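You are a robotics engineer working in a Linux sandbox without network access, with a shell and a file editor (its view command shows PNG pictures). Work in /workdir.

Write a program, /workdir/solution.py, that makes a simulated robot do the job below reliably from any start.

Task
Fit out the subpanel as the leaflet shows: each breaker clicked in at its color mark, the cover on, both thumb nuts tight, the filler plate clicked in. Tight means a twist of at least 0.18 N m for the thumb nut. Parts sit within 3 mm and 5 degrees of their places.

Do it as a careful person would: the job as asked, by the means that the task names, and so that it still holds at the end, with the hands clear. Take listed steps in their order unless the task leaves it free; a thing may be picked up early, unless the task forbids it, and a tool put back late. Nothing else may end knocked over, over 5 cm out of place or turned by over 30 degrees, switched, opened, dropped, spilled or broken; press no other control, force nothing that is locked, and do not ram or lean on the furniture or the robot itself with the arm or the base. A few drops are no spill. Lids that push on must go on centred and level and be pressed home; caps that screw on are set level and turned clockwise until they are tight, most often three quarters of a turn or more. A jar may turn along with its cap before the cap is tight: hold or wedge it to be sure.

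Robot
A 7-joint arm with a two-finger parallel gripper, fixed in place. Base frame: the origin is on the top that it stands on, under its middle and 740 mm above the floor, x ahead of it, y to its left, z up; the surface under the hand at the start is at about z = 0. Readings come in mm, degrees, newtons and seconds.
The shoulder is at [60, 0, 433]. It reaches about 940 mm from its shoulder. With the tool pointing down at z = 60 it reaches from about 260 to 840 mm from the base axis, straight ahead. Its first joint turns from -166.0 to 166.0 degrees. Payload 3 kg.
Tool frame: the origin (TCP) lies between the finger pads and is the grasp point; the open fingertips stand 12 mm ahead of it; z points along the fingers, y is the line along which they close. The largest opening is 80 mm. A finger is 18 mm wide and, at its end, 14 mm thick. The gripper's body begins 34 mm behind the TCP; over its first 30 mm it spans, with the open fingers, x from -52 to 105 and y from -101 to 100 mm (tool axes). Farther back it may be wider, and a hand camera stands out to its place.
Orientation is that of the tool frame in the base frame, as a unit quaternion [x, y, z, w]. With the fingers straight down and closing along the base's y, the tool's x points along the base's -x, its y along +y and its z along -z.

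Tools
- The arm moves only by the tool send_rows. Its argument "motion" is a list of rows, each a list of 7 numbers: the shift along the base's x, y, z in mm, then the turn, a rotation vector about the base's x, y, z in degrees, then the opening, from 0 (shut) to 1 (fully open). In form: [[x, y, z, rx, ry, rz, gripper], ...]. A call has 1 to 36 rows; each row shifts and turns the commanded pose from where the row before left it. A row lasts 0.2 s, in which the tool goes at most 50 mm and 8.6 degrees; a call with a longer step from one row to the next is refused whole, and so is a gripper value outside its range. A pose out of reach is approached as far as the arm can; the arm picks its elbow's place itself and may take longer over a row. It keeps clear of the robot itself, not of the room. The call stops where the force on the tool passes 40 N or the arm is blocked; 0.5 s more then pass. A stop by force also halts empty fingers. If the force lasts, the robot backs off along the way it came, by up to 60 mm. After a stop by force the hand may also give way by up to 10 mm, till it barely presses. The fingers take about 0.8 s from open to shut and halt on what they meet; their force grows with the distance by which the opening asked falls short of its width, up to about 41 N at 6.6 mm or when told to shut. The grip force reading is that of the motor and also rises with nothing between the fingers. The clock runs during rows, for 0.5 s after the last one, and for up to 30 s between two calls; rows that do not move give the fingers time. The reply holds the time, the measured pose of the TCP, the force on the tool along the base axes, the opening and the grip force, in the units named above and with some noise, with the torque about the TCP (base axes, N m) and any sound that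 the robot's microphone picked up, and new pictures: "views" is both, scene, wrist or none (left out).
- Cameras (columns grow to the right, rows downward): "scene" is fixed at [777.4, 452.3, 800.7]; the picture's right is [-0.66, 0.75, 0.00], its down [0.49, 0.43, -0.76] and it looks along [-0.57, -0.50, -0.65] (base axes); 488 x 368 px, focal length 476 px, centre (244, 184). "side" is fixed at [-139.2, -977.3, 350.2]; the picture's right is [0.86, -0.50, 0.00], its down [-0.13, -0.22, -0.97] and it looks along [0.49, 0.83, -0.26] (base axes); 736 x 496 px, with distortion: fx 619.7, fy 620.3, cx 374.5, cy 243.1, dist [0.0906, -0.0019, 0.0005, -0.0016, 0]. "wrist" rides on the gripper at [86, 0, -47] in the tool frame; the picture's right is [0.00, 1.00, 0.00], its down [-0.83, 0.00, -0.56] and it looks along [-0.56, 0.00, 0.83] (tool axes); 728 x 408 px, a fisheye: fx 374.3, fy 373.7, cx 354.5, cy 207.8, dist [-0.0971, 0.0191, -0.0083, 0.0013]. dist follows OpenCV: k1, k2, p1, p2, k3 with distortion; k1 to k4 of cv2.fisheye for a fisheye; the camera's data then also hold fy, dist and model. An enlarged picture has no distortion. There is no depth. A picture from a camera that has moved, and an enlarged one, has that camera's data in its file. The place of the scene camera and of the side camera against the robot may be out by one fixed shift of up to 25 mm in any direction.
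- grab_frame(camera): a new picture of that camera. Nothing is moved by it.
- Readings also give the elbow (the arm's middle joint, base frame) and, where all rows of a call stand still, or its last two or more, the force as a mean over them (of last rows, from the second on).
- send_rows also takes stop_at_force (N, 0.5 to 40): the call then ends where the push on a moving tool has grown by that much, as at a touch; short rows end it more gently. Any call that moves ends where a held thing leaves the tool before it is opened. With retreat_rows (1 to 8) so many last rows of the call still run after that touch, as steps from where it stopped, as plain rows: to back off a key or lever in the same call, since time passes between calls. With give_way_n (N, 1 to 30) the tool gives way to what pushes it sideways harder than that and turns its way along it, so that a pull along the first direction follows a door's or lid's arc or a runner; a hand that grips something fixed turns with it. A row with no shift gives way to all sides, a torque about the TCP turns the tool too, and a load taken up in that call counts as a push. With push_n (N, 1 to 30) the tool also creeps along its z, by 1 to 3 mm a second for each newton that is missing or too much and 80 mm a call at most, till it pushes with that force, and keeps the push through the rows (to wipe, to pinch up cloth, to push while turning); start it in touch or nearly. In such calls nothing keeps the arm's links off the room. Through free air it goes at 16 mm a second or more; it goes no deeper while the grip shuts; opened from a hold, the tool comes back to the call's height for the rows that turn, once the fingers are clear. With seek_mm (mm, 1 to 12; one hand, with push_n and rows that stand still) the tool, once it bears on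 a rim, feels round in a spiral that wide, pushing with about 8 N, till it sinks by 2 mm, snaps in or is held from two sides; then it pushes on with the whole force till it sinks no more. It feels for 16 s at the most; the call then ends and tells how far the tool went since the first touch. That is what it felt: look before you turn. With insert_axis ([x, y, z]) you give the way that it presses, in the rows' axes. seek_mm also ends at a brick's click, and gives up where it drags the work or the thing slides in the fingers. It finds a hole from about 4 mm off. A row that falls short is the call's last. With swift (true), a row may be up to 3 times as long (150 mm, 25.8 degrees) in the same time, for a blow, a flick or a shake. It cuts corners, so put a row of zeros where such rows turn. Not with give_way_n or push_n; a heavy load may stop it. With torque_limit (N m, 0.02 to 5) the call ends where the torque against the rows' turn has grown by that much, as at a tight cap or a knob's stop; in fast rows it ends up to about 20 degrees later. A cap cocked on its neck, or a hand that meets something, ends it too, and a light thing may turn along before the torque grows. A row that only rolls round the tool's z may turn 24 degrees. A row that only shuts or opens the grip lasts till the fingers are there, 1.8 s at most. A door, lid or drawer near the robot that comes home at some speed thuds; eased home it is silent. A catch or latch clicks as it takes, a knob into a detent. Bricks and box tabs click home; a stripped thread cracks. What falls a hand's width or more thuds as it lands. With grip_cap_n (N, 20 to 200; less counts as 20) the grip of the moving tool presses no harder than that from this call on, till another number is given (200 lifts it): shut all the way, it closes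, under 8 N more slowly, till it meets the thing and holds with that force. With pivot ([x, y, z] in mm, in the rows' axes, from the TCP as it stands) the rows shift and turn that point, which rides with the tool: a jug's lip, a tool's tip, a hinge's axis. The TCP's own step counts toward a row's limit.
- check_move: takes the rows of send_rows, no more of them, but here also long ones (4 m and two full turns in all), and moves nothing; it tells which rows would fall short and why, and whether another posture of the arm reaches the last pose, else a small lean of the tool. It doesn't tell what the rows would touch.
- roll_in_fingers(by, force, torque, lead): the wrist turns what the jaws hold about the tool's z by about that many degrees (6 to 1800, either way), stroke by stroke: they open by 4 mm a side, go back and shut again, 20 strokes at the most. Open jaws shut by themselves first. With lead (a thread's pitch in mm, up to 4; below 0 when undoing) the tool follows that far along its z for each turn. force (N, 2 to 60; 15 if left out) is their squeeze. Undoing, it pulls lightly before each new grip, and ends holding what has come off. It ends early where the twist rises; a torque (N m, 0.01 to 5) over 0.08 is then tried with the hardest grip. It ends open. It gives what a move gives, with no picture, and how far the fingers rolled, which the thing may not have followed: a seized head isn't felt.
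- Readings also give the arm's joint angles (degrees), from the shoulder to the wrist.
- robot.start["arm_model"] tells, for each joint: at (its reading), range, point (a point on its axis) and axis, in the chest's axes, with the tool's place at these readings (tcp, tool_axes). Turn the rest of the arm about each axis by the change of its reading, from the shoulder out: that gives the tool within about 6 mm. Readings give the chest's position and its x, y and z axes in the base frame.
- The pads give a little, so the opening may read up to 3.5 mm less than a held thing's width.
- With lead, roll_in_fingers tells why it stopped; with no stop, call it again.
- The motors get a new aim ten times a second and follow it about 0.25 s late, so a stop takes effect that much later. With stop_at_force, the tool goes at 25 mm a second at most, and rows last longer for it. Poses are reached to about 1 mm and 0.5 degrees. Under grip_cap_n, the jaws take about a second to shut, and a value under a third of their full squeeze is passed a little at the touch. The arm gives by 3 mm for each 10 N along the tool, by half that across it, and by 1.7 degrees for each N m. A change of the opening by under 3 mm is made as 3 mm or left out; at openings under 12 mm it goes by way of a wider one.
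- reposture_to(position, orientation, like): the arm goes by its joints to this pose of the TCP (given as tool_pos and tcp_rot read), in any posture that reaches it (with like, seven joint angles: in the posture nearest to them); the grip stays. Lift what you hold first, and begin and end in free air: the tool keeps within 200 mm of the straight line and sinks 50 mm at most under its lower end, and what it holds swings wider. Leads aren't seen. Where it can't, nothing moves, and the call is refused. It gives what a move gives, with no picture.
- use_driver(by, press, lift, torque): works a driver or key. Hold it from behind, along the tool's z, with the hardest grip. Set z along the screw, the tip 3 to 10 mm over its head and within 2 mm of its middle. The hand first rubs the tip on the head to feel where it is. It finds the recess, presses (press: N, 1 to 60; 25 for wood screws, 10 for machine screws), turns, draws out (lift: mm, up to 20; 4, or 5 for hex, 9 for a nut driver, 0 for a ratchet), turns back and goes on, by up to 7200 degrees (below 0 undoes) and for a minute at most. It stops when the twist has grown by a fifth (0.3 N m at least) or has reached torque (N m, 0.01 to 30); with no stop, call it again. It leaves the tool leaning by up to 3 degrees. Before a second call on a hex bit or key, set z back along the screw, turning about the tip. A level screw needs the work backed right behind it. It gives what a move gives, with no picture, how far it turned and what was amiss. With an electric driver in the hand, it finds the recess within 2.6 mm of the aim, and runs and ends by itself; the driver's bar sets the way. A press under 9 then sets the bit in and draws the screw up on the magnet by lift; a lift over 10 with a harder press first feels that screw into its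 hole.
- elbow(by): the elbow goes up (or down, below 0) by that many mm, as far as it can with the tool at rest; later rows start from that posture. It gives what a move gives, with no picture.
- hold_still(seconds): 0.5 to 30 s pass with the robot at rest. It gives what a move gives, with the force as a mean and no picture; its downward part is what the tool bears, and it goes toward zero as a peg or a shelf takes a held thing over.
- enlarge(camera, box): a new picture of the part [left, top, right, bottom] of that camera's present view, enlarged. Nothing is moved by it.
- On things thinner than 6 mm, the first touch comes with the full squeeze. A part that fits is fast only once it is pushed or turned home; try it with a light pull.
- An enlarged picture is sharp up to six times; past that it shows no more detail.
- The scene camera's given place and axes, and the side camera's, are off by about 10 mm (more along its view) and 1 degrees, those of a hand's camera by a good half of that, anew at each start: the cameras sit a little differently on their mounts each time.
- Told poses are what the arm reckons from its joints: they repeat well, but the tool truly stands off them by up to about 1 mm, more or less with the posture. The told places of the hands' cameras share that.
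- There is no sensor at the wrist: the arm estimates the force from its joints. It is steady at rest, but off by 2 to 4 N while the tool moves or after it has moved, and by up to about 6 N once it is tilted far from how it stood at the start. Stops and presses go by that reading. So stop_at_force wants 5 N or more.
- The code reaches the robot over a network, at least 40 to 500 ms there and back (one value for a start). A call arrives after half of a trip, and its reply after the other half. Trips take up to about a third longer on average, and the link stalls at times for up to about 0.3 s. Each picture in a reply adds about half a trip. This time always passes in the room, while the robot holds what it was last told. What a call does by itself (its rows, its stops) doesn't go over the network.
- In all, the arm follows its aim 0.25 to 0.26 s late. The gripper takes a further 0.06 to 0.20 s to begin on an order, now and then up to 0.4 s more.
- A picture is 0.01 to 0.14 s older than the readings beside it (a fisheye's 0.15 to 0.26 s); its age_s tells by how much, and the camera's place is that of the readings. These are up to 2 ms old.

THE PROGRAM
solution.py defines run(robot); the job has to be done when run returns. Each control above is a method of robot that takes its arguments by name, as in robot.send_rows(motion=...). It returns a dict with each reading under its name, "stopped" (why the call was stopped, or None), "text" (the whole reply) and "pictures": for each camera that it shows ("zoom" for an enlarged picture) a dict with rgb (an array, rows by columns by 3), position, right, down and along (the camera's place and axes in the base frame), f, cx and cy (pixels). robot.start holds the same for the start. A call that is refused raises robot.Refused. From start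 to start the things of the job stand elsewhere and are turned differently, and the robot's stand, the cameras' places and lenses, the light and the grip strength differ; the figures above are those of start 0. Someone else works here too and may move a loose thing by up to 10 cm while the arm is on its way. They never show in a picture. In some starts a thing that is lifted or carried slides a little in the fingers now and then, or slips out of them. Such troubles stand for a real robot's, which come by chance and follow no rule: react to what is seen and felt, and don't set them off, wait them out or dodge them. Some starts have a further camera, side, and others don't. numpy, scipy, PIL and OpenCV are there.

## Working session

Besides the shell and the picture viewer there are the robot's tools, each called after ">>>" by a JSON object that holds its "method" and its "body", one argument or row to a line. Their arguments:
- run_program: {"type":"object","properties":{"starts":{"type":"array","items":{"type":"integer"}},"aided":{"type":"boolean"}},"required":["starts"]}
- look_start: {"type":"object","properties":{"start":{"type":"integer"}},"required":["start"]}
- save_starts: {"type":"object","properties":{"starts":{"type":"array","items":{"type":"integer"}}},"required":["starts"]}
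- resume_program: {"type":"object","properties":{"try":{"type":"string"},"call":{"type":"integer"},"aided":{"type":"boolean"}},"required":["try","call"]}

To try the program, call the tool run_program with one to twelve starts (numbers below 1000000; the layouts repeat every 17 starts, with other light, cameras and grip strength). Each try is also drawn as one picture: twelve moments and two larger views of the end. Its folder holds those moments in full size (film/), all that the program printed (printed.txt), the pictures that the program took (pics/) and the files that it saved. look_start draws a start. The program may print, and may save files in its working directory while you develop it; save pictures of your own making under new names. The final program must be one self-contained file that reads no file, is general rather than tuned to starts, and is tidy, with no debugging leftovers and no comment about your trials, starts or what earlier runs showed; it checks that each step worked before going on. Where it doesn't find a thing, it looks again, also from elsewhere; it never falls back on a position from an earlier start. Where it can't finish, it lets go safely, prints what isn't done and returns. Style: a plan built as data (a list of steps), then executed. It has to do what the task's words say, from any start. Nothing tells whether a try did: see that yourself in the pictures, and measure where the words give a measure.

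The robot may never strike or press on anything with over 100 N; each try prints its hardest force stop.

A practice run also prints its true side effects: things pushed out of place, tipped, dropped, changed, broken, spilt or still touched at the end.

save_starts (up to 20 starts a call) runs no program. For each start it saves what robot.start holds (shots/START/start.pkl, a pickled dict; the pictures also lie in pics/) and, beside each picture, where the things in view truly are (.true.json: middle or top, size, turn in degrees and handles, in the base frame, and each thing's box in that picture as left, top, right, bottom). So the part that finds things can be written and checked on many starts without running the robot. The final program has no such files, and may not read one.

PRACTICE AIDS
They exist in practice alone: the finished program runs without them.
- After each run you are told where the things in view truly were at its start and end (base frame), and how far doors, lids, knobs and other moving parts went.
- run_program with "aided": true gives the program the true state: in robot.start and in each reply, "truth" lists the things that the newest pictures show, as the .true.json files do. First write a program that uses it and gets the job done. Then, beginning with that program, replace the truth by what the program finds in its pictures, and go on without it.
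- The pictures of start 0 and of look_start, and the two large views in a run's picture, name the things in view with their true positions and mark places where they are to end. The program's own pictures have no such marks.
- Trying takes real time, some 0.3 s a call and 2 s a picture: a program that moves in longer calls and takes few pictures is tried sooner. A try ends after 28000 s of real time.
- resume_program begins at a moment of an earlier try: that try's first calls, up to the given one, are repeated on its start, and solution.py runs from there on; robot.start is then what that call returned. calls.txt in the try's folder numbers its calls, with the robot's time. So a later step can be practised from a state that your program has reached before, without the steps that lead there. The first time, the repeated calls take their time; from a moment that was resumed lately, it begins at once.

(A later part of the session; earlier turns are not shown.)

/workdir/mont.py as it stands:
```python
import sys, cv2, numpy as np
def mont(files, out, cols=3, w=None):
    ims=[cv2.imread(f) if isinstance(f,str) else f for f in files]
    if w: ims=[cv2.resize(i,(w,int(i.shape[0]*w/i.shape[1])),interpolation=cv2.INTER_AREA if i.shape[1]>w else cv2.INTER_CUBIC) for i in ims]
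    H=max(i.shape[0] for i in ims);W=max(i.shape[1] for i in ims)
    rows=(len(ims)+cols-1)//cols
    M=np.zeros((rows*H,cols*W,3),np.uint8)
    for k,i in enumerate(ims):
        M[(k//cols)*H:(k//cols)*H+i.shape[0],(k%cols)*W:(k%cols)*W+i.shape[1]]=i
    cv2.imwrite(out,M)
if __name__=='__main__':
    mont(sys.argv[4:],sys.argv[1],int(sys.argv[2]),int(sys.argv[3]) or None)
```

>>> {"method": "run_program", "body": {
  "starts": [1003,1004,1005,1006,1007,1008,1009,1012,1014,1016,1017,1018],
  "aided": true
}}

```text
start 1003: the program ran to its end; ended at 19 s after 26 calls; force stops 0; side effects: none; picture: runs/016_start1003/film.png
truly, at the start (base frame, mm): subpanel cover middle [279.0, 275.0, 13.0], turned -91.0 degrees; fifteen-amp breaker middle [137.0, -273.0, 37.0], turned -75.0 degrees; twenty-amp breaker middle [247.0, -337.0, 12.0], turned -93.0 degrees; double breaker middle [411.0, -265.0, 37.0], turned -87.0 degrees; twenty-amp breaker middle [375.0, -375.0, 12.0], turned 164.0 degrees; fifteen-amp breaker middle [493.0, -396.0, 12.0], turned -10.0 degrees; ground fault breaker middle [183.0, -428.0, 37.0], turned -80.0 degrees; thumb nut middle [127.0, -514.0, 8.0], turned 18.0 degrees; thumb nut middle [377.0, -587.0, 8.0], turned 95.0 degrees; filler plate middle [233.0, -579.0, 13.0], turned 115.0 degrees
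truly, at the end (base frame, mm): subpanel cover middle [279.0, 275.0, 13.0], turned -91.0 degrees; fifteen-amp breaker middle [137.0, -273.0, 37.0], turned -75.0 degrees; twenty-amp breaker middle [247.0, -337.0, 12.0], turned -93.0 degrees; double breaker middle [411.0, -265.0, 37.0], turned -87.0 degrees; twenty-amp breaker middle [375.0, -375.0, 12.0], turned 164.0 degrees; fifteen-amp breaker middle [493.0, -396.0, 12.0], turned -10.0 degrees; ground fault breaker middle [183.0, -428.0, 37.0], turned -80.0 degrees; thumb nut middle [127.0, -514.0, 8.0], turned 18.0 degrees; thumb nut middle [377.0, -587.0, 8.0], turned 95.0 degrees; filler plate middle [233.0, -579.0, 13.0], turned 115.0 degrees
truly, parts that move: cordless heat gun trigger slides from 0 (shut) to 8 (open) mm: -0 at the start, -0 to -0 on the way, -0 at the end

start 1004: the program ran to its end; ended at 21 s after 26 calls; force stops 0; side effects: none; picture: runs/016_start1004/film.png
truly, at the start (base frame, mm): subpanel cover middle [318.0, 210.0, 13.0], turned -110.0 degrees; fifteen-amp breaker middle [135.0, -310.0, 12.0], turned 42.0 degrees; twenty-amp breaker middle [217.0, -433.0, 12.0], turned -45.0 degrees; double breaker middle [365.0, -408.0, 37.0], turned -74.0 degrees; twenty-amp breaker middle [328.0, -502.0, 38.0], turned -86.0 degrees; fifteen-amp breaker middle [445.0, -521.0, 12.0], turned 120.0 degrees; ground fault breaker middle [209.0, -580.0, 12.0], turned -105.0 degrees; thumb nut middle [183.0, -699.0, 8.0], turned -165.0 degrees; thumb nut middle [320.0, -706.0, 8.0], turned -166.0 degrees; filler plate middle [485.0, -641.0, 13.0], turned 49.0 degrees
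truly, at the end (base frame, mm): subpanel cover middle [318.0, 210.0, 13.0], turned -110.0 degrees; fifteen-amp breaker middle [135.0, -310.0, 12.0], turned 42.0 degrees; twenty-amp breaker middle [217.0, -433.0, 12.0], turned -45.0 degrees; double breaker middle [365.0, -408.0, 37.0], turned -74.0 degrees; twenty-amp breaker middle [328.0, -502.0, 38.0], turned -86.0 degrees; fifteen-amp breaker middle [445.0, -521.0, 12.0], turned 120.0 degrees; ground fault breaker middle [209.0, -580.0, 12.0], turned -105.0 degrees; thumb nut middle [183.0, -699.0, 8.0], turned -165.0 degrees; thumb nut middle [320.0, -706.0, 8.0], turned -166.0 degrees; filler plate middle [485.0, -641.0, 13.0], turned 49.0 degrees
truly, parts that move: cordless heat gun trigger slides from 0 (shut) to 8 (open) mm: -0 at the start, -0 to -0 on the way, -0 at the end

start 1005: the program ran to its end; ended at 23 s after 25 calls; force stops 0; side effects: none; picture: runs/016_start1005/film.png
truly, at the start (base frame, mm): subpanel cover middle [271.0, 45.0, 13.0], turned -92.0 degrees; fifteen-amp breaker middle [261.0, -518.0, 12.0], turned -61.0 degrees; twenty-amp breaker middle [142.0, -547.0, 38.0], turned -65.0 degrees; double breaker middle [395.0, -497.0, 25.0], turned 166.0 degrees; twenty-amp breaker middle [400.0, -591.0, 12.0], turned 122.0 degrees; fifteen-amp breaker middle [421.0, -693.0, 12.0], turned 111.0 degrees; ground fault breaker middle [257.0, -663.0, 12.0], turned 28.0 degrees; thumb nut middle [179.0, -720.0, 8.0], turned 160.0 degrees; thumb nut middle [353.0, -773.0, 8.0], turned 3.0 degrees; filler plate middle [498.0, -720.0, 13.0], turned 169.0 degrees; subpanel leaflet middle [584.0, -327.0, 133.0], turned -93.0 degrees
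truly, at the end (base frame, mm): subpanel cover middle [271.0, 45.0, 13.0], turned -92.0 degrees; fifteen-amp breaker middle [261.0, -518.0, 12.0], turned -61.0 degrees; twenty-amp breaker middle [142.0, -547.0, 38.0], turned -65.0 degrees; double breaker middle [395.0, -497.0, 25.0], turned 166.0 degrees; twenty-amp breaker middle [400.0, -591.0, 12.0], turned 122.0 degrees; fifteen-amp breaker middle [421.0, -693.0, 12.0], turned 111.0 degrees; ground fault breaker middle [257.0, -663.0, 12.0], turned 28.0 degrees; thumb nut middle [179.0, -720.0, 8.0], turned 160.0 degrees; thumb nut middle [353.0, -773.0, 8.0], turned 3.0 degrees; filler plate middle [498.0, -720.0, 13.0], turned 169.0 degrees

start 1006: the program ran to its end; ended at 17 s after 26 calls; force stops 0; side effects: none; picture: runs/016_start1006/film.png
truly, at the start (base frame, mm): subpanel cover middle [289.0, 187.0, 13.0], turned -120.0 degrees; fifteen-amp breaker middle [175.0, -340.0, 12.0], turned 118.0 degrees; twenty-amp breaker middle [228.0, -498.0, 12.0], turned -116.0 degrees; double breaker middle [336.0, -364.0, 25.0], turned 56.0 degrees; twenty-amp breaker middle [369.0, -495.0, 38.0], turned -118.0 degrees; fifteen-amp breaker middle [472.0, -460.0, 37.0], turned -96.0 degrees; ground fault breaker middle [86.0, -526.0, 12.0], turned -54.0 degrees; thumb nut middle [119.0, -624.0, 8.0], turned 94.0 degrees; thumb nut middle [395.0, -686.0, 8.0], turned 152.0 degrees; filler plate middle [485.0, -535.0, 13.0], turned 92.0 degrees; subpanel leaflet middle [593.0, -154.0, 133.0], turned -94.0 degrees
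truly, at the end (base frame, mm): subpanel cover middle [289.0, 187.0, 13.0], turned -120.0 degrees; fifteen-amp breaker middle [175.0, -340.0, 12.0], turned 118.0 degrees; twenty-amp breaker middle [228.0, -498.0, 12.0], turned -116.0 degrees; double breaker middle [336.0, -364.0, 25.0], turned 56.0 degrees; twenty-amp breaker middle [369.0, -495.0, 38.0], turned -118.0 degrees; fifteen-amp breaker middle [472.0, -460.0, 37.0], turned -96.0 degrees; ground fault breaker middle [86.0, -526.0, 12.0], turned -54.0 degrees; thumb nut middle [119.0, -624.0, 8.0], turned 94.0 degrees; thumb nut middle [395.0, -686.0, 8.0], turned 152.0 degrees; filler plate middle [485.0, -535.0, 13.0], turned 92.0 degrees
truly, parts that move: cordless heat gun trigger slides from 0 (shut) to 8 (open) mm: -0 at the start, -0 to -0 on the way, -0 at the end

start 1007: the program ran to its end; ended at 20 s after 26 calls; force stops 0; side effects: none; picture: runs/016_start1007/film.png
truly, at the start (base frame, mm): subpanel cover middle [235.0, 509.0, 13.0], turned -77.0 degrees; fifteen-amp breaker middle [199.0, -81.0, 12.0], turned -159.0 degrees; twenty-amp breaker middle [320.0, -132.0, 12.0], turned 102.0 degrees; double breaker middle [442.0, -59.0, 25.0], turned -51.0 degrees; twenty-amp breaker middle [490.0, -173.0, 12.0], turned -105.0 degrees; fifteen-amp breaker middle [350.0, -257.0, 12.0], turned -130.0 degrees; ground fault breaker middle [239.0, -247.0, 12.0], turned 120.0 degrees; thumb nut middle [120.0, -252.0, 8.0], turned 161.0 degrees; thumb nut middle [215.0, -380.0, 8.0], turned 157.0 degrees; filler plate middle [430.0, -274.0, 13.0], turned 179.0 degrees
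truly, at the end (base frame, mm): subpanel cover middle [235.0, 509.0, 13.0], turned -77.0 degrees; fifteen-amp breaker middle [199.0, -81.0, 12.0], turned -159.0 degrees; twenty-amp breaker middle [320.0, -132.0, 12.0], turned 102.0 degrees; double breaker middle [442.0, -59.0, 25.0], turned -51.0 degrees; twenty-amp breaker middle [490.0, -173.0, 12.0], turned -105.0 degrees; fifteen-amp breaker middle [350.0, -257.0, 12.0], turned -130.0 degrees; ground fault breaker middle [239.0, -247.0, 12.0], turned 120.0 degrees; thumb nut middle [120.0, -252.0, 8.0], turned 161.0 degrees; thumb nut middle [215.0, -380.0, 8.0], turned 157.0 degrees; filler plate middle [430.0, -274.0, 13.0], turned 179.0 degrees
truly, parts that move: cordless heat gun trigger slides from 0 (shut) to 8 (open) mm: -0 at the start, -0 to -0 on the way, -0 at the end

start 1008: the program ran to its end; ended at 26 s after 25 calls; force stops 0; side effects: none; picture: runs/016_start1008/film.png
truly, at the start (base frame, mm): subpanel cover middle [7.0, 339.0, 13.0], turned -15.0 degrees; fifteen-amp breaker middle [521.0, 117.0, 12.0], turned 90.0 degrees; twenty-amp breaker middle [617.0, 155.0, 38.0], turned -1.0 degrees; double breaker middle [549.0, 335.0, 25.0], turned -98.0 degrees; twenty-amp breaker middle [665.0, 335.0, 38.0], turned -19.0 degrees; fifteen-amp breaker middle [737.0, 512.0, 12.0], turned 125.0 degrees; ground fault breaker middle [713.0, 171.0, 12.0], turned -97.0 degrees; thumb nut middle [864.0, 205.0, 8.0], turned 165.0 degrees; thumb nut middle [796.0, 279.0, 8.0], turned 23.0 degrees; filler plate middle [771.0, 356.0, 13.0], turned 140.0 degrees; subpanel leaflet middle [296.0, 608.0, 133.0], turned -1.0 degrees
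truly, at the end (base frame, mm): subpanel cover middle [7.0, 339.0, 13.0], turned -15.0 degrees; fifteen-amp breaker middle [521.0, 117.0, 12.0], turned 90.0 degrees; twenty-amp breaker middle [617.0, 155.0, 38.0], turned -1.0 degrees; double breaker middle [549.0, 335.0, 25.0], turned -98.0 degrees; twenty-amp breaker middle [665.0, 335.0, 38.0], turned -19.0 degrees; fifteen-amp breaker middle [737.0, 512.0, 12.0], turned 125.0 degrees; ground fault breaker middle [713.0, 171.0, 12.0], turned -97.0 degrees; thumb nut middle [864.0, 205.0, 8.0], turned 165.0 degrees; thumb nut middle [796.0, 279.0, 8.0], turned 23.0 degrees; filler plate middle [771.0, 356.0, 13.0], turned 140.0 degrees

start 1009: the program ran to its end; ended at 29 s after 25 calls; force stops 0; side effects: none; picture: runs/016_start1009/film.png
truly, at the start (base frame, mm): subpanel cover middle [243.0, 105.0, 13.0], turned -89.0 degrees; fifteen-amp breaker middle [125.0, -424.0, 12.0], turned 76.0 degrees; twenty-amp breaker middle [248.0, -552.0, 38.0], turned -89.0 degrees; double breaker middle [357.0, -470.0, 25.0], turned 53.0 degrees; twenty-amp breaker middle [351.0, -567.0, 38.0], turned -79.0 degrees; fifteen-amp breaker middle [467.0, -592.0, 12.0], turned 89.0 degrees; ground fault breaker middle [112.0, -551.0, 37.0], turned -58.0 degrees; thumb nut middle [217.0, -597.0, 8.0], turned -164.0 degrees; thumb nut middle [362.0, -623.0, 8.0], turned 133.0 degrees; filler plate middle [393.0, -765.0, 13.0], turned -77.0 degrees; subpanel leaflet middle [554.0, -268.0, 133.0], turned -85.0 degrees
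truly, at the end (base frame, mm): subpanel cover middle [243.0, 105.0, 13.0], turned -89.0 degrees; fifteen-amp breaker middle [125.0, -424.0, 12.0], turned 76.0 degrees; twenty-amp breaker middle [248.0, -552.0, 38.0], turned -89.0 degrees; double breaker middle [357.0, -470.0, 25.0], turned 53.0 degrees; twenty-amp breaker middle [351.0, -567.0, 38.0], turned -79.0 degrees; fifteen-amp breaker middle [467.0, -592.0, 12.0], turned 89.0 degrees; ground fault breaker middle [112.0, -551.0, 37.0], turned -58.0 degrees; thumb nut middle [217.0, -597.0, 8.0], turned -164.0 degrees; thumb nut middle [362.0, -623.0, 8.0], turned 133.0 degrees; filler plate middle [393.0, -765.0, 13.0], turned -77.0 degrees

start 1012: the program ran to its end; ended at 21 s after 25 calls; force stops 0; side effects: none; picture: runs/016_start1012/film.png
truly, at the start (base frame, mm): subpanel cover middle [247.0, 59.0, 13.0], turned -84.0 degrees; fifteen-amp breaker middle [55.0, -369.0, 12.0], turned -175.0 degrees; twenty-amp breaker middle [157.0, -551.0, 12.0], turned -19.0 degrees; double breaker middle [273.0, -523.0, 37.0], turned -62.0 degrees; twenty-amp breaker middle [448.0, -620.0, 38.0], turned -91.0 degrees; fifteen-amp breaker middle [263.0, -717.0, 12.0], turned -46.0 degrees; ground fault breaker middle [8.0, -562.0, 12.0], turned 127.0 degrees; thumb nut middle [167.0, -732.0, 8.0], turned 86.0 degrees; thumb nut middle [101.0, -795.0, 8.0], turned 116.0 degrees; filler plate middle [364.0, -613.0, 13.0], turned -100.0 degrees; subpanel leaflet middle [572.0, -245.0, 133.0], turned -91.0 degrees
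truly, at the end (base frame, mm): subpanel cover middle [247.0, 59.0, 13.0], turned -84.0 degrees; fifteen-amp breaker middle [55.0, -369.0, 12.0], turned -175.0 degrees; twenty-amp breaker middle [157.0, -551.0, 12.0], turned -19.0 degrees; double breaker middle [273.0, -523.0, 37.0], turned -62.0 degrees; twenty-amp breaker middle [448.0, -620.0, 38.0], turned -91.0 degrees; fifteen-amp breaker middle [263.0, -717.0, 12.0], turned -46.0 degrees; ground fault breaker middle [8.0, -562.0, 12.0], turned 127.0 degrees; thumb nut middle [167.0, -732.0, 8.0], turned 86.0 degrees; thumb nut middle [101.0, -795.0, 8.0], turned 116.0 degrees; filler plate middle [364.0, -613.0, 13.0], turned -100.0 degrees

start 1014: the program ran to its end; ended at 19 s after 25 calls; force stops 0; side effects: none; picture: runs/016_start1014/film.png
truly, at the start (base frame, mm): subpanel cover middle [-7.0, 314.0, 13.0], turned -13.0 degrees; fifteen-amp breaker middle [425.0, 103.0, 12.0], turned 11.0 degrees; twenty-amp breaker middle [667.0, 254.0, 12.0], turned -49.0 degrees; double breaker middle [593.0, 368.0, 25.0], turned -30.0 degrees; twenty-amp breaker middle [688.0, 381.0, 38.0], turned -8.0 degrees; fifteen-amp breaker middle [769.0, 394.0, 12.0], turned -160.0 degrees; ground fault breaker middle [618.0, 91.0, 12.0], turned -15.0 degrees; thumb nut middle [649.0, -37.0, 8.0], turned 148.0 degrees; thumb nut middle [781.0, 300.0, 8.0], turned 33.0 degrees; filler plate middle [795.0, 192.0, 13.0], turned -143.0 degrees
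truly, at the end (base frame, mm): subpanel cover middle [-7.0, 314.0, 13.0], turned -13.0 degrees; fifteen-amp breaker middle [425.0, 103.0, 12.0], turned 11.0 degrees; twenty-amp breaker middle [667.0, 254.0, 12.0], turned -49.0 degrees; double breaker middle [593.0, 368.0, 25.0], turned -30.0 degrees; twenty-amp breaker middle [688.0, 381.0, 38.0], turned -8.0 degrees; fifteen-amp breaker middle [769.0, 394.0, 12.0], turned -160.0 degrees; ground fault breaker middle [618.0, 91.0, 12.0], turned -15.0 degrees; thumb nut middle [649.0, -37.0, 8.0], turned 148.0 degrees; thumb nut middle [781.0, 300.0, 8.0], turned 33.0 degrees; filler plate middle [795.0, 192.0, 13.0], turned -143.0 degrees

start 1016: the program ran to its end; ended at 23 s after 25 calls; force stops 0; side effects: none; picture: runs/016_start1016/film.png
truly, at the start (base frame, mm): subpanel cover middle [42.0, 307.0, 13.0], turned 2.0 degrees; fifteen-amp breaker middle [468.0, 92.0, 12.0], turned -149.0 degrees; twenty-amp breaker middle [585.0, 170.0, 12.0], turned 117.0 degrees; double breaker middle [579.0, 432.0, 25.0], turned 92.0 degrees; twenty-amp breaker middle [599.0, 278.0, 12.0], turned 13.0 degrees; fifteen-amp breaker middle [767.0, 372.0, 37.0], turned -25.0 degrees; ground fault breaker middle [711.0, 112.0, 12.0], turned 97.0 degrees; thumb nut middle [862.0, 87.0, 8.0], turned 128.0 degrees; thumb nut middle [875.0, 198.0, 8.0], turned -171.0 degrees; filler plate middle [804.0, 273.0, 13.0], turned -32.0 degrees
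truly, at the end (base frame, mm): subpanel cover middle [42.0, 307.0, 13.0], turned 2.0 degrees; fifteen-amp breaker middle [468.0, 92.0, 12.0], turned -149.0 degrees; twenty-amp breaker middle [585.0, 170.0, 12.0], turned 117.0 degrees; double breaker middle [579.0, 432.0, 25.0], turned 92.0 degrees; twenty-amp breaker middle [599.0, 278.0, 12.0], turned 13.0 degrees; fifteen-amp breaker middle [767.0, 372.0, 37.0], turned -25.0 degrees; ground fault breaker middle [711.0, 112.0, 12.0], turned 97.0 degrees; thumb nut middle [862.0, 87.0, 8.0], turned 128.0 degrees; thumb nut middle [875.0, 198.0, 8.0], turned -171.0 degrees; filler plate middle [804.0, 273.0, 13.0], turned -32.0 degrees

start 1017: the program ran to its end; ended at 32 s after 29 calls; force stops 0; side effects: none; picture: runs/016_start1017/film.png
truly, at the start (base frame, mm): subpanel cover middle [12.0, -299.0, 13.0], turned -12.0 degrees; fifteen-amp breaker middle [439.0, -433.0, 12.0], turned -129.0 degrees; twenty-amp breaker middle [623.0, -264.0, 12.0], turned 19.0 degrees; double breaker middle [546.0, -143.0, 25.0], turned -132.0 degrees; twenty-amp breaker middle [634.0, -162.0, 12.0], turned -44.0 degrees; fifteen-amp breaker middle [719.0, -141.0, 12.0], turned 38.0 degrees; ground fault breaker middle [564.0, -380.0, 12.0], turned -140.0 degrees; thumb nut middle [726.0, -431.0, 8.0], turned -86.0 degrees; thumb nut middle [745.0, -339.0, 8.0], turned 138.0 degrees; filler plate middle [741.0, -38.0, 13.0], turned -95.0 degrees
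truly, at the end (base frame, mm): subpanel cover middle [12.0, -299.0, 13.0], turned -12.0 degrees; fifteen-amp breaker middle [439.0, -433.0, 12.0], turned -129.0 degrees; twenty-amp breaker middle [623.0, -264.0, 12.0], turned 19.0 degrees; double breaker middle [546.0, -143.0, 25.0], turned -132.0 degrees; twenty-amp breaker middle [634.0, -162.0, 12.0], turned -44.0 degrees; fifteen-amp breaker middle [719.0, -141.0, 12.0], turned 38.0 degrees; ground fault breaker middle [564.0, -380.0, 12.0], turned -140.0 degrees; thumb nut middle [726.0, -431.0, 8.0], turned -86.0 degrees; thumb nut middle [745.0, -339.0, 8.0], turned 138.0 degrees; filler plate middle [741.0, -38.0, 13.0], turned -95.0 degrees; cordless work lamp middle [211.0, 618.0, 292.0], turned -70.0 degrees; cordless heat gun trigger middle [324.0, 385.0, 302.0], slid to -0.0 (shut 0.0, open 8.0); cordless heat gun middle [305.0, 374.0, 286.0], turned -150.0 degrees; auger drill chuck middle [466.0, 469.0, 350.0], turned to 0.0 degrees (shut 0.0, open 360.0); battery pack middle [211.0, 617.0, 166.0], turned -70.0 degrees; battery pack middle [347.0, 398.0, 166.0], turned -150.0 degrees
truly, parts that move: cordless heat gun trigger slides from 0 (shut) to 8 (open) mm: -0 at the start, -0 to -0 on the way, -0 at the end; auger drill chuck turns from 0 (shut) to 360 (open) degrees: 0 at the start, 0 to 0 on the way, 0 at the end; auger drill trigger slides from 0 (shut) to 8 (open) mm: -0 at the start, -0 to -0 on the way, -0 at the end; auger drill direction switch slides from -5 (shut) to 5 (open) mm: 5 at the start, 5 to 5 on the way, 5 at the end

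start 1018: the program ran to its end; ended at 24 s after 25 calls; force stops 0; side effects: none; picture: runs/016_start1018/film.png
truly, at the start (base frame, mm): subpanel cover middle [16.0, 302.0, 13.0], turned 7.0 degrees; fifteen-amp breaker middle [521.0, 86.0, 12.0], turned -45.0 degrees; twenty-amp breaker middle [624.0, 151.0, 38.0], turned 19.0 degrees; double breaker middle [568.0, 358.0, 25.0], turned -78.0 degrees; twenty-amp breaker middle [677.0, 249.0, 38.0], turned -18.0 degrees; fifteen-amp breaker middle [701.0, 407.0, 37.0], turned 13.0 degrees; ground fault breaker middle [734.0, 125.0, 12.0], turned 176.0 degrees; thumb nut middle [747.0, 288.0, 8.0], turned 103.0 degrees; thumb nut middle [831.0, 126.0, 8.0], turned 96.0 degrees; filler plate middle [839.0, 217.0, 13.0], turned 139.0 degrees; subpanel leaflet middle [443.0, 548.0, 133.0], turned 2.0 degrees
truly, at the end (base frame, mm): subpanel cover middle [16.0, 302.0, 13.0], turned 7.0 degrees; fifteen-amp breaker middle [521.0, 86.0, 12.0], turned -45.0 degrees; twenty-amp breaker middle [624.0, 151.0, 38.0], turned 19.0 degrees; double breaker middle [568.0, 358.0, 25.0], turned -78.0 degrees; twenty-amp breaker middle [677.0, 249.0, 38.0], turned -18.0 degrees; fifteen-amp breaker middle [701.0, 407.0, 37.0], turned 13.0 degrees; ground fault breaker middle [734.0, 125.0, 12.0], turned 176.0 degrees; thumb nut middle [747.0, 288.0, 8.0], turned 103.0 degrees; thumb nut middle [831.0, 126.0, 8.0], turned 96.0 degrees; filler plate middle [839.0, 217.0, 13.0], turned 139.0 degrees
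```

```bash
cd /workdir && cat > sd.py <<'EOF'
import pickle,glob
def load(s): return pickle.load(open(glob.glob(f'runs/016_start{s}/survey.pkl')[0],'rb'))
S=[1003,1004,1005,1006,1007,1008,1009,1012,1014,1016,1017,1018]
EOF
python3 - <<'EOF'
from sd import *
from mont import mont
ims=[]
for s in (1003,1017):
    ims+=[o[2]['rgb'][:,:,::-1] for o in sorted([o for o in load(s) if o[1] is None],key=lambda o:o[0])]
for s in (1016,):
    ims+=[o[2]['rgb'][:,:,::-1] for o in sorted([o for o in load(s) if o[1] is None],key=lambda o:o[0])][3:]
mont(ims,'v/a.png',3,600)
EOF
```

```text
(no output)
```

View /workdir/v/a.png

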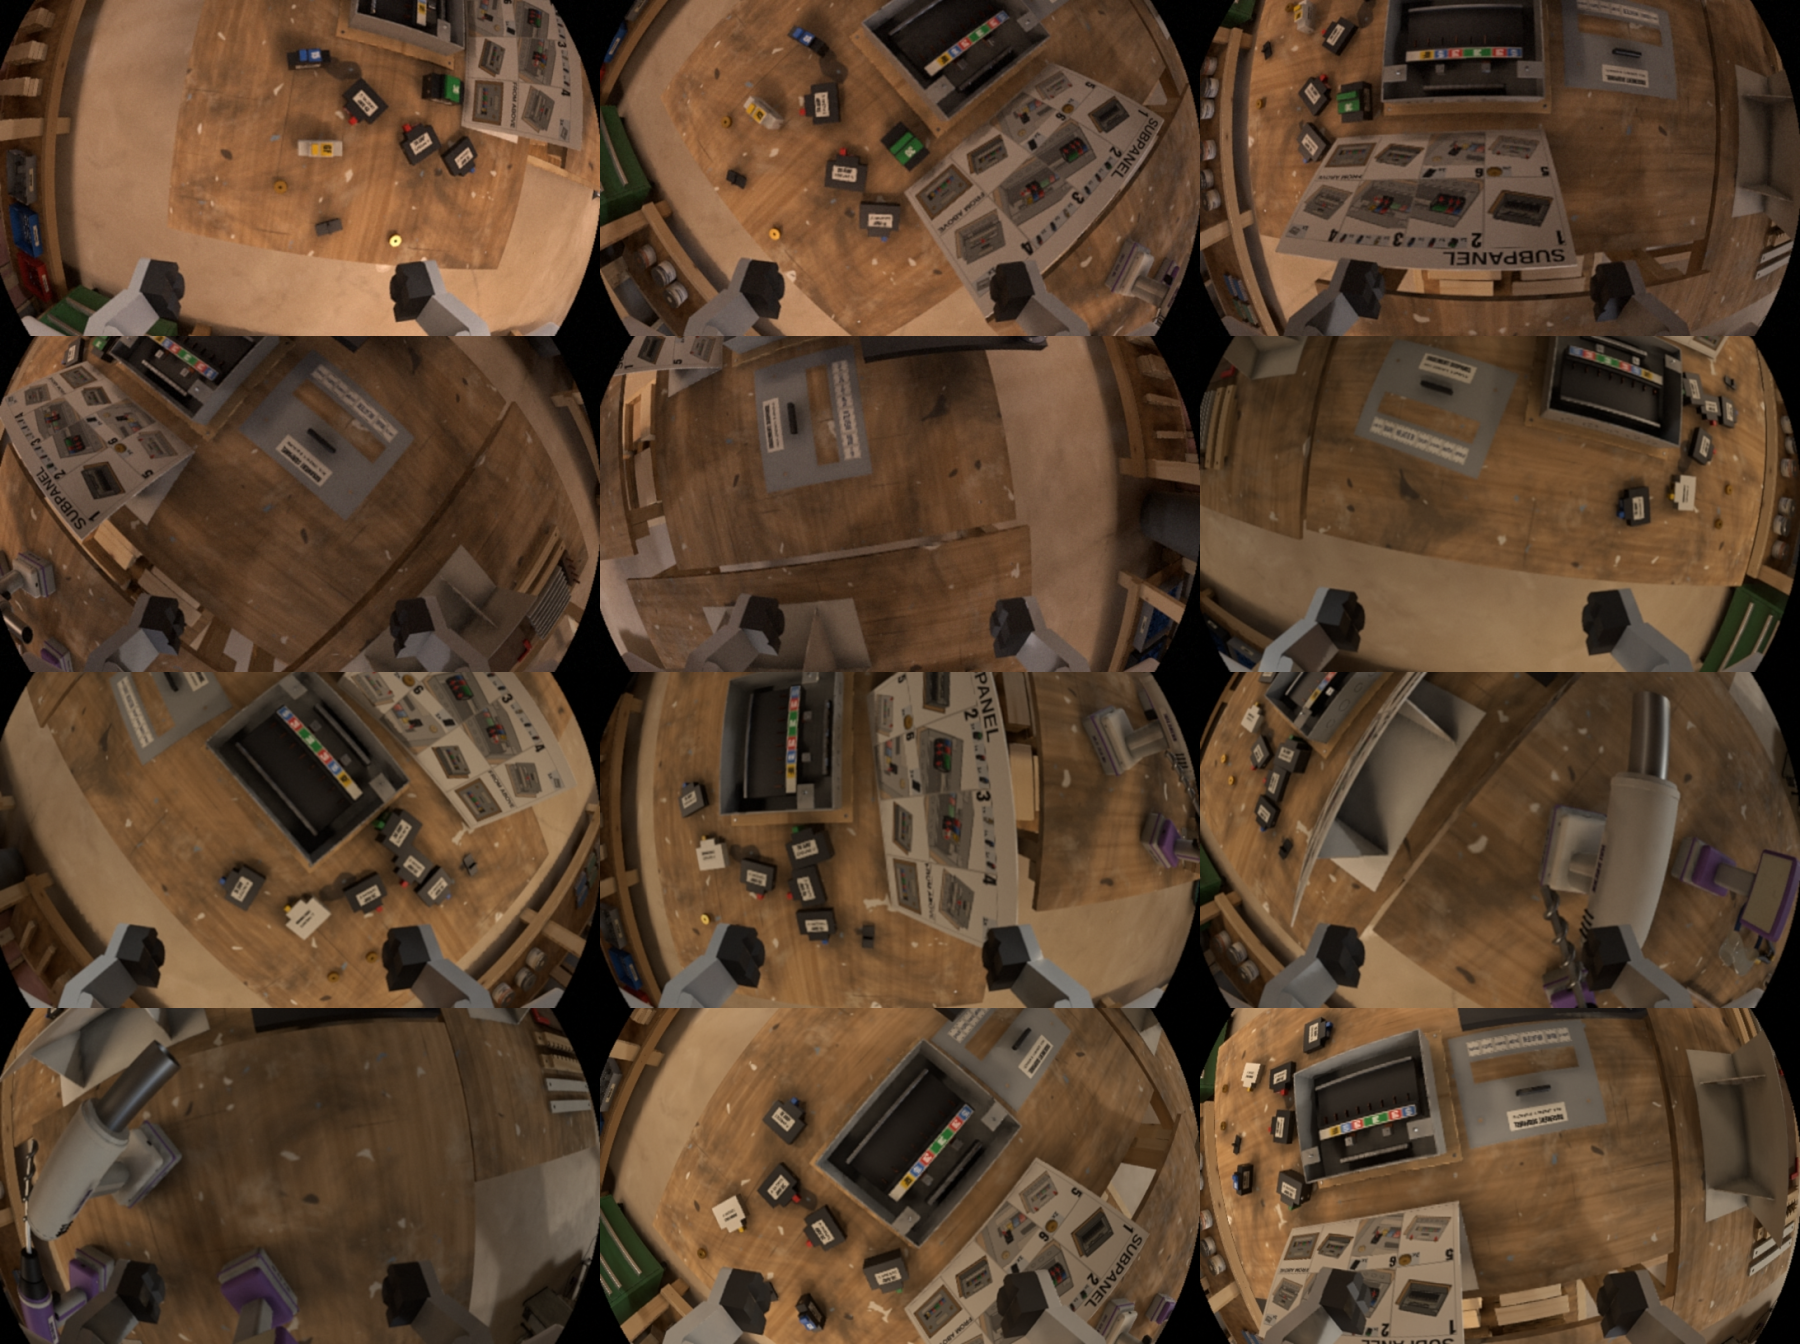

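```bash
cd /workdir && python3 - <<'EOF'
from sd import *
from mont import mont
import cv2
ims=[]
for s in (1003,1004,1006,1007,1009,1012,1016,1017):
    ims+=[cv2.resize(o[2]['rgb'][:,:,::-1],(200,200),interpolation=cv2.INTER_AREA) for o in sorted([o for o in load(s) if o[1] is not None],key=lambda o:o[1]['name'])][:9]
    while len(ims)%9: ims.append(ims[-1]*0)
mont(ims,'v/a.png',9,200)
print([o[2]['rgb'].shape for o in load(1003)][:3],[round(o[2]['f']) for o in load(1003)])
EOF
```

```text
[(408, 728, 3), (728, 728, 3), (728, 728, 3)] [374, 2302, 2570, 2693, 2716, 2315, 2716, 374, 2208, 2324, 2338, 374, 2063, 374, 374]
```

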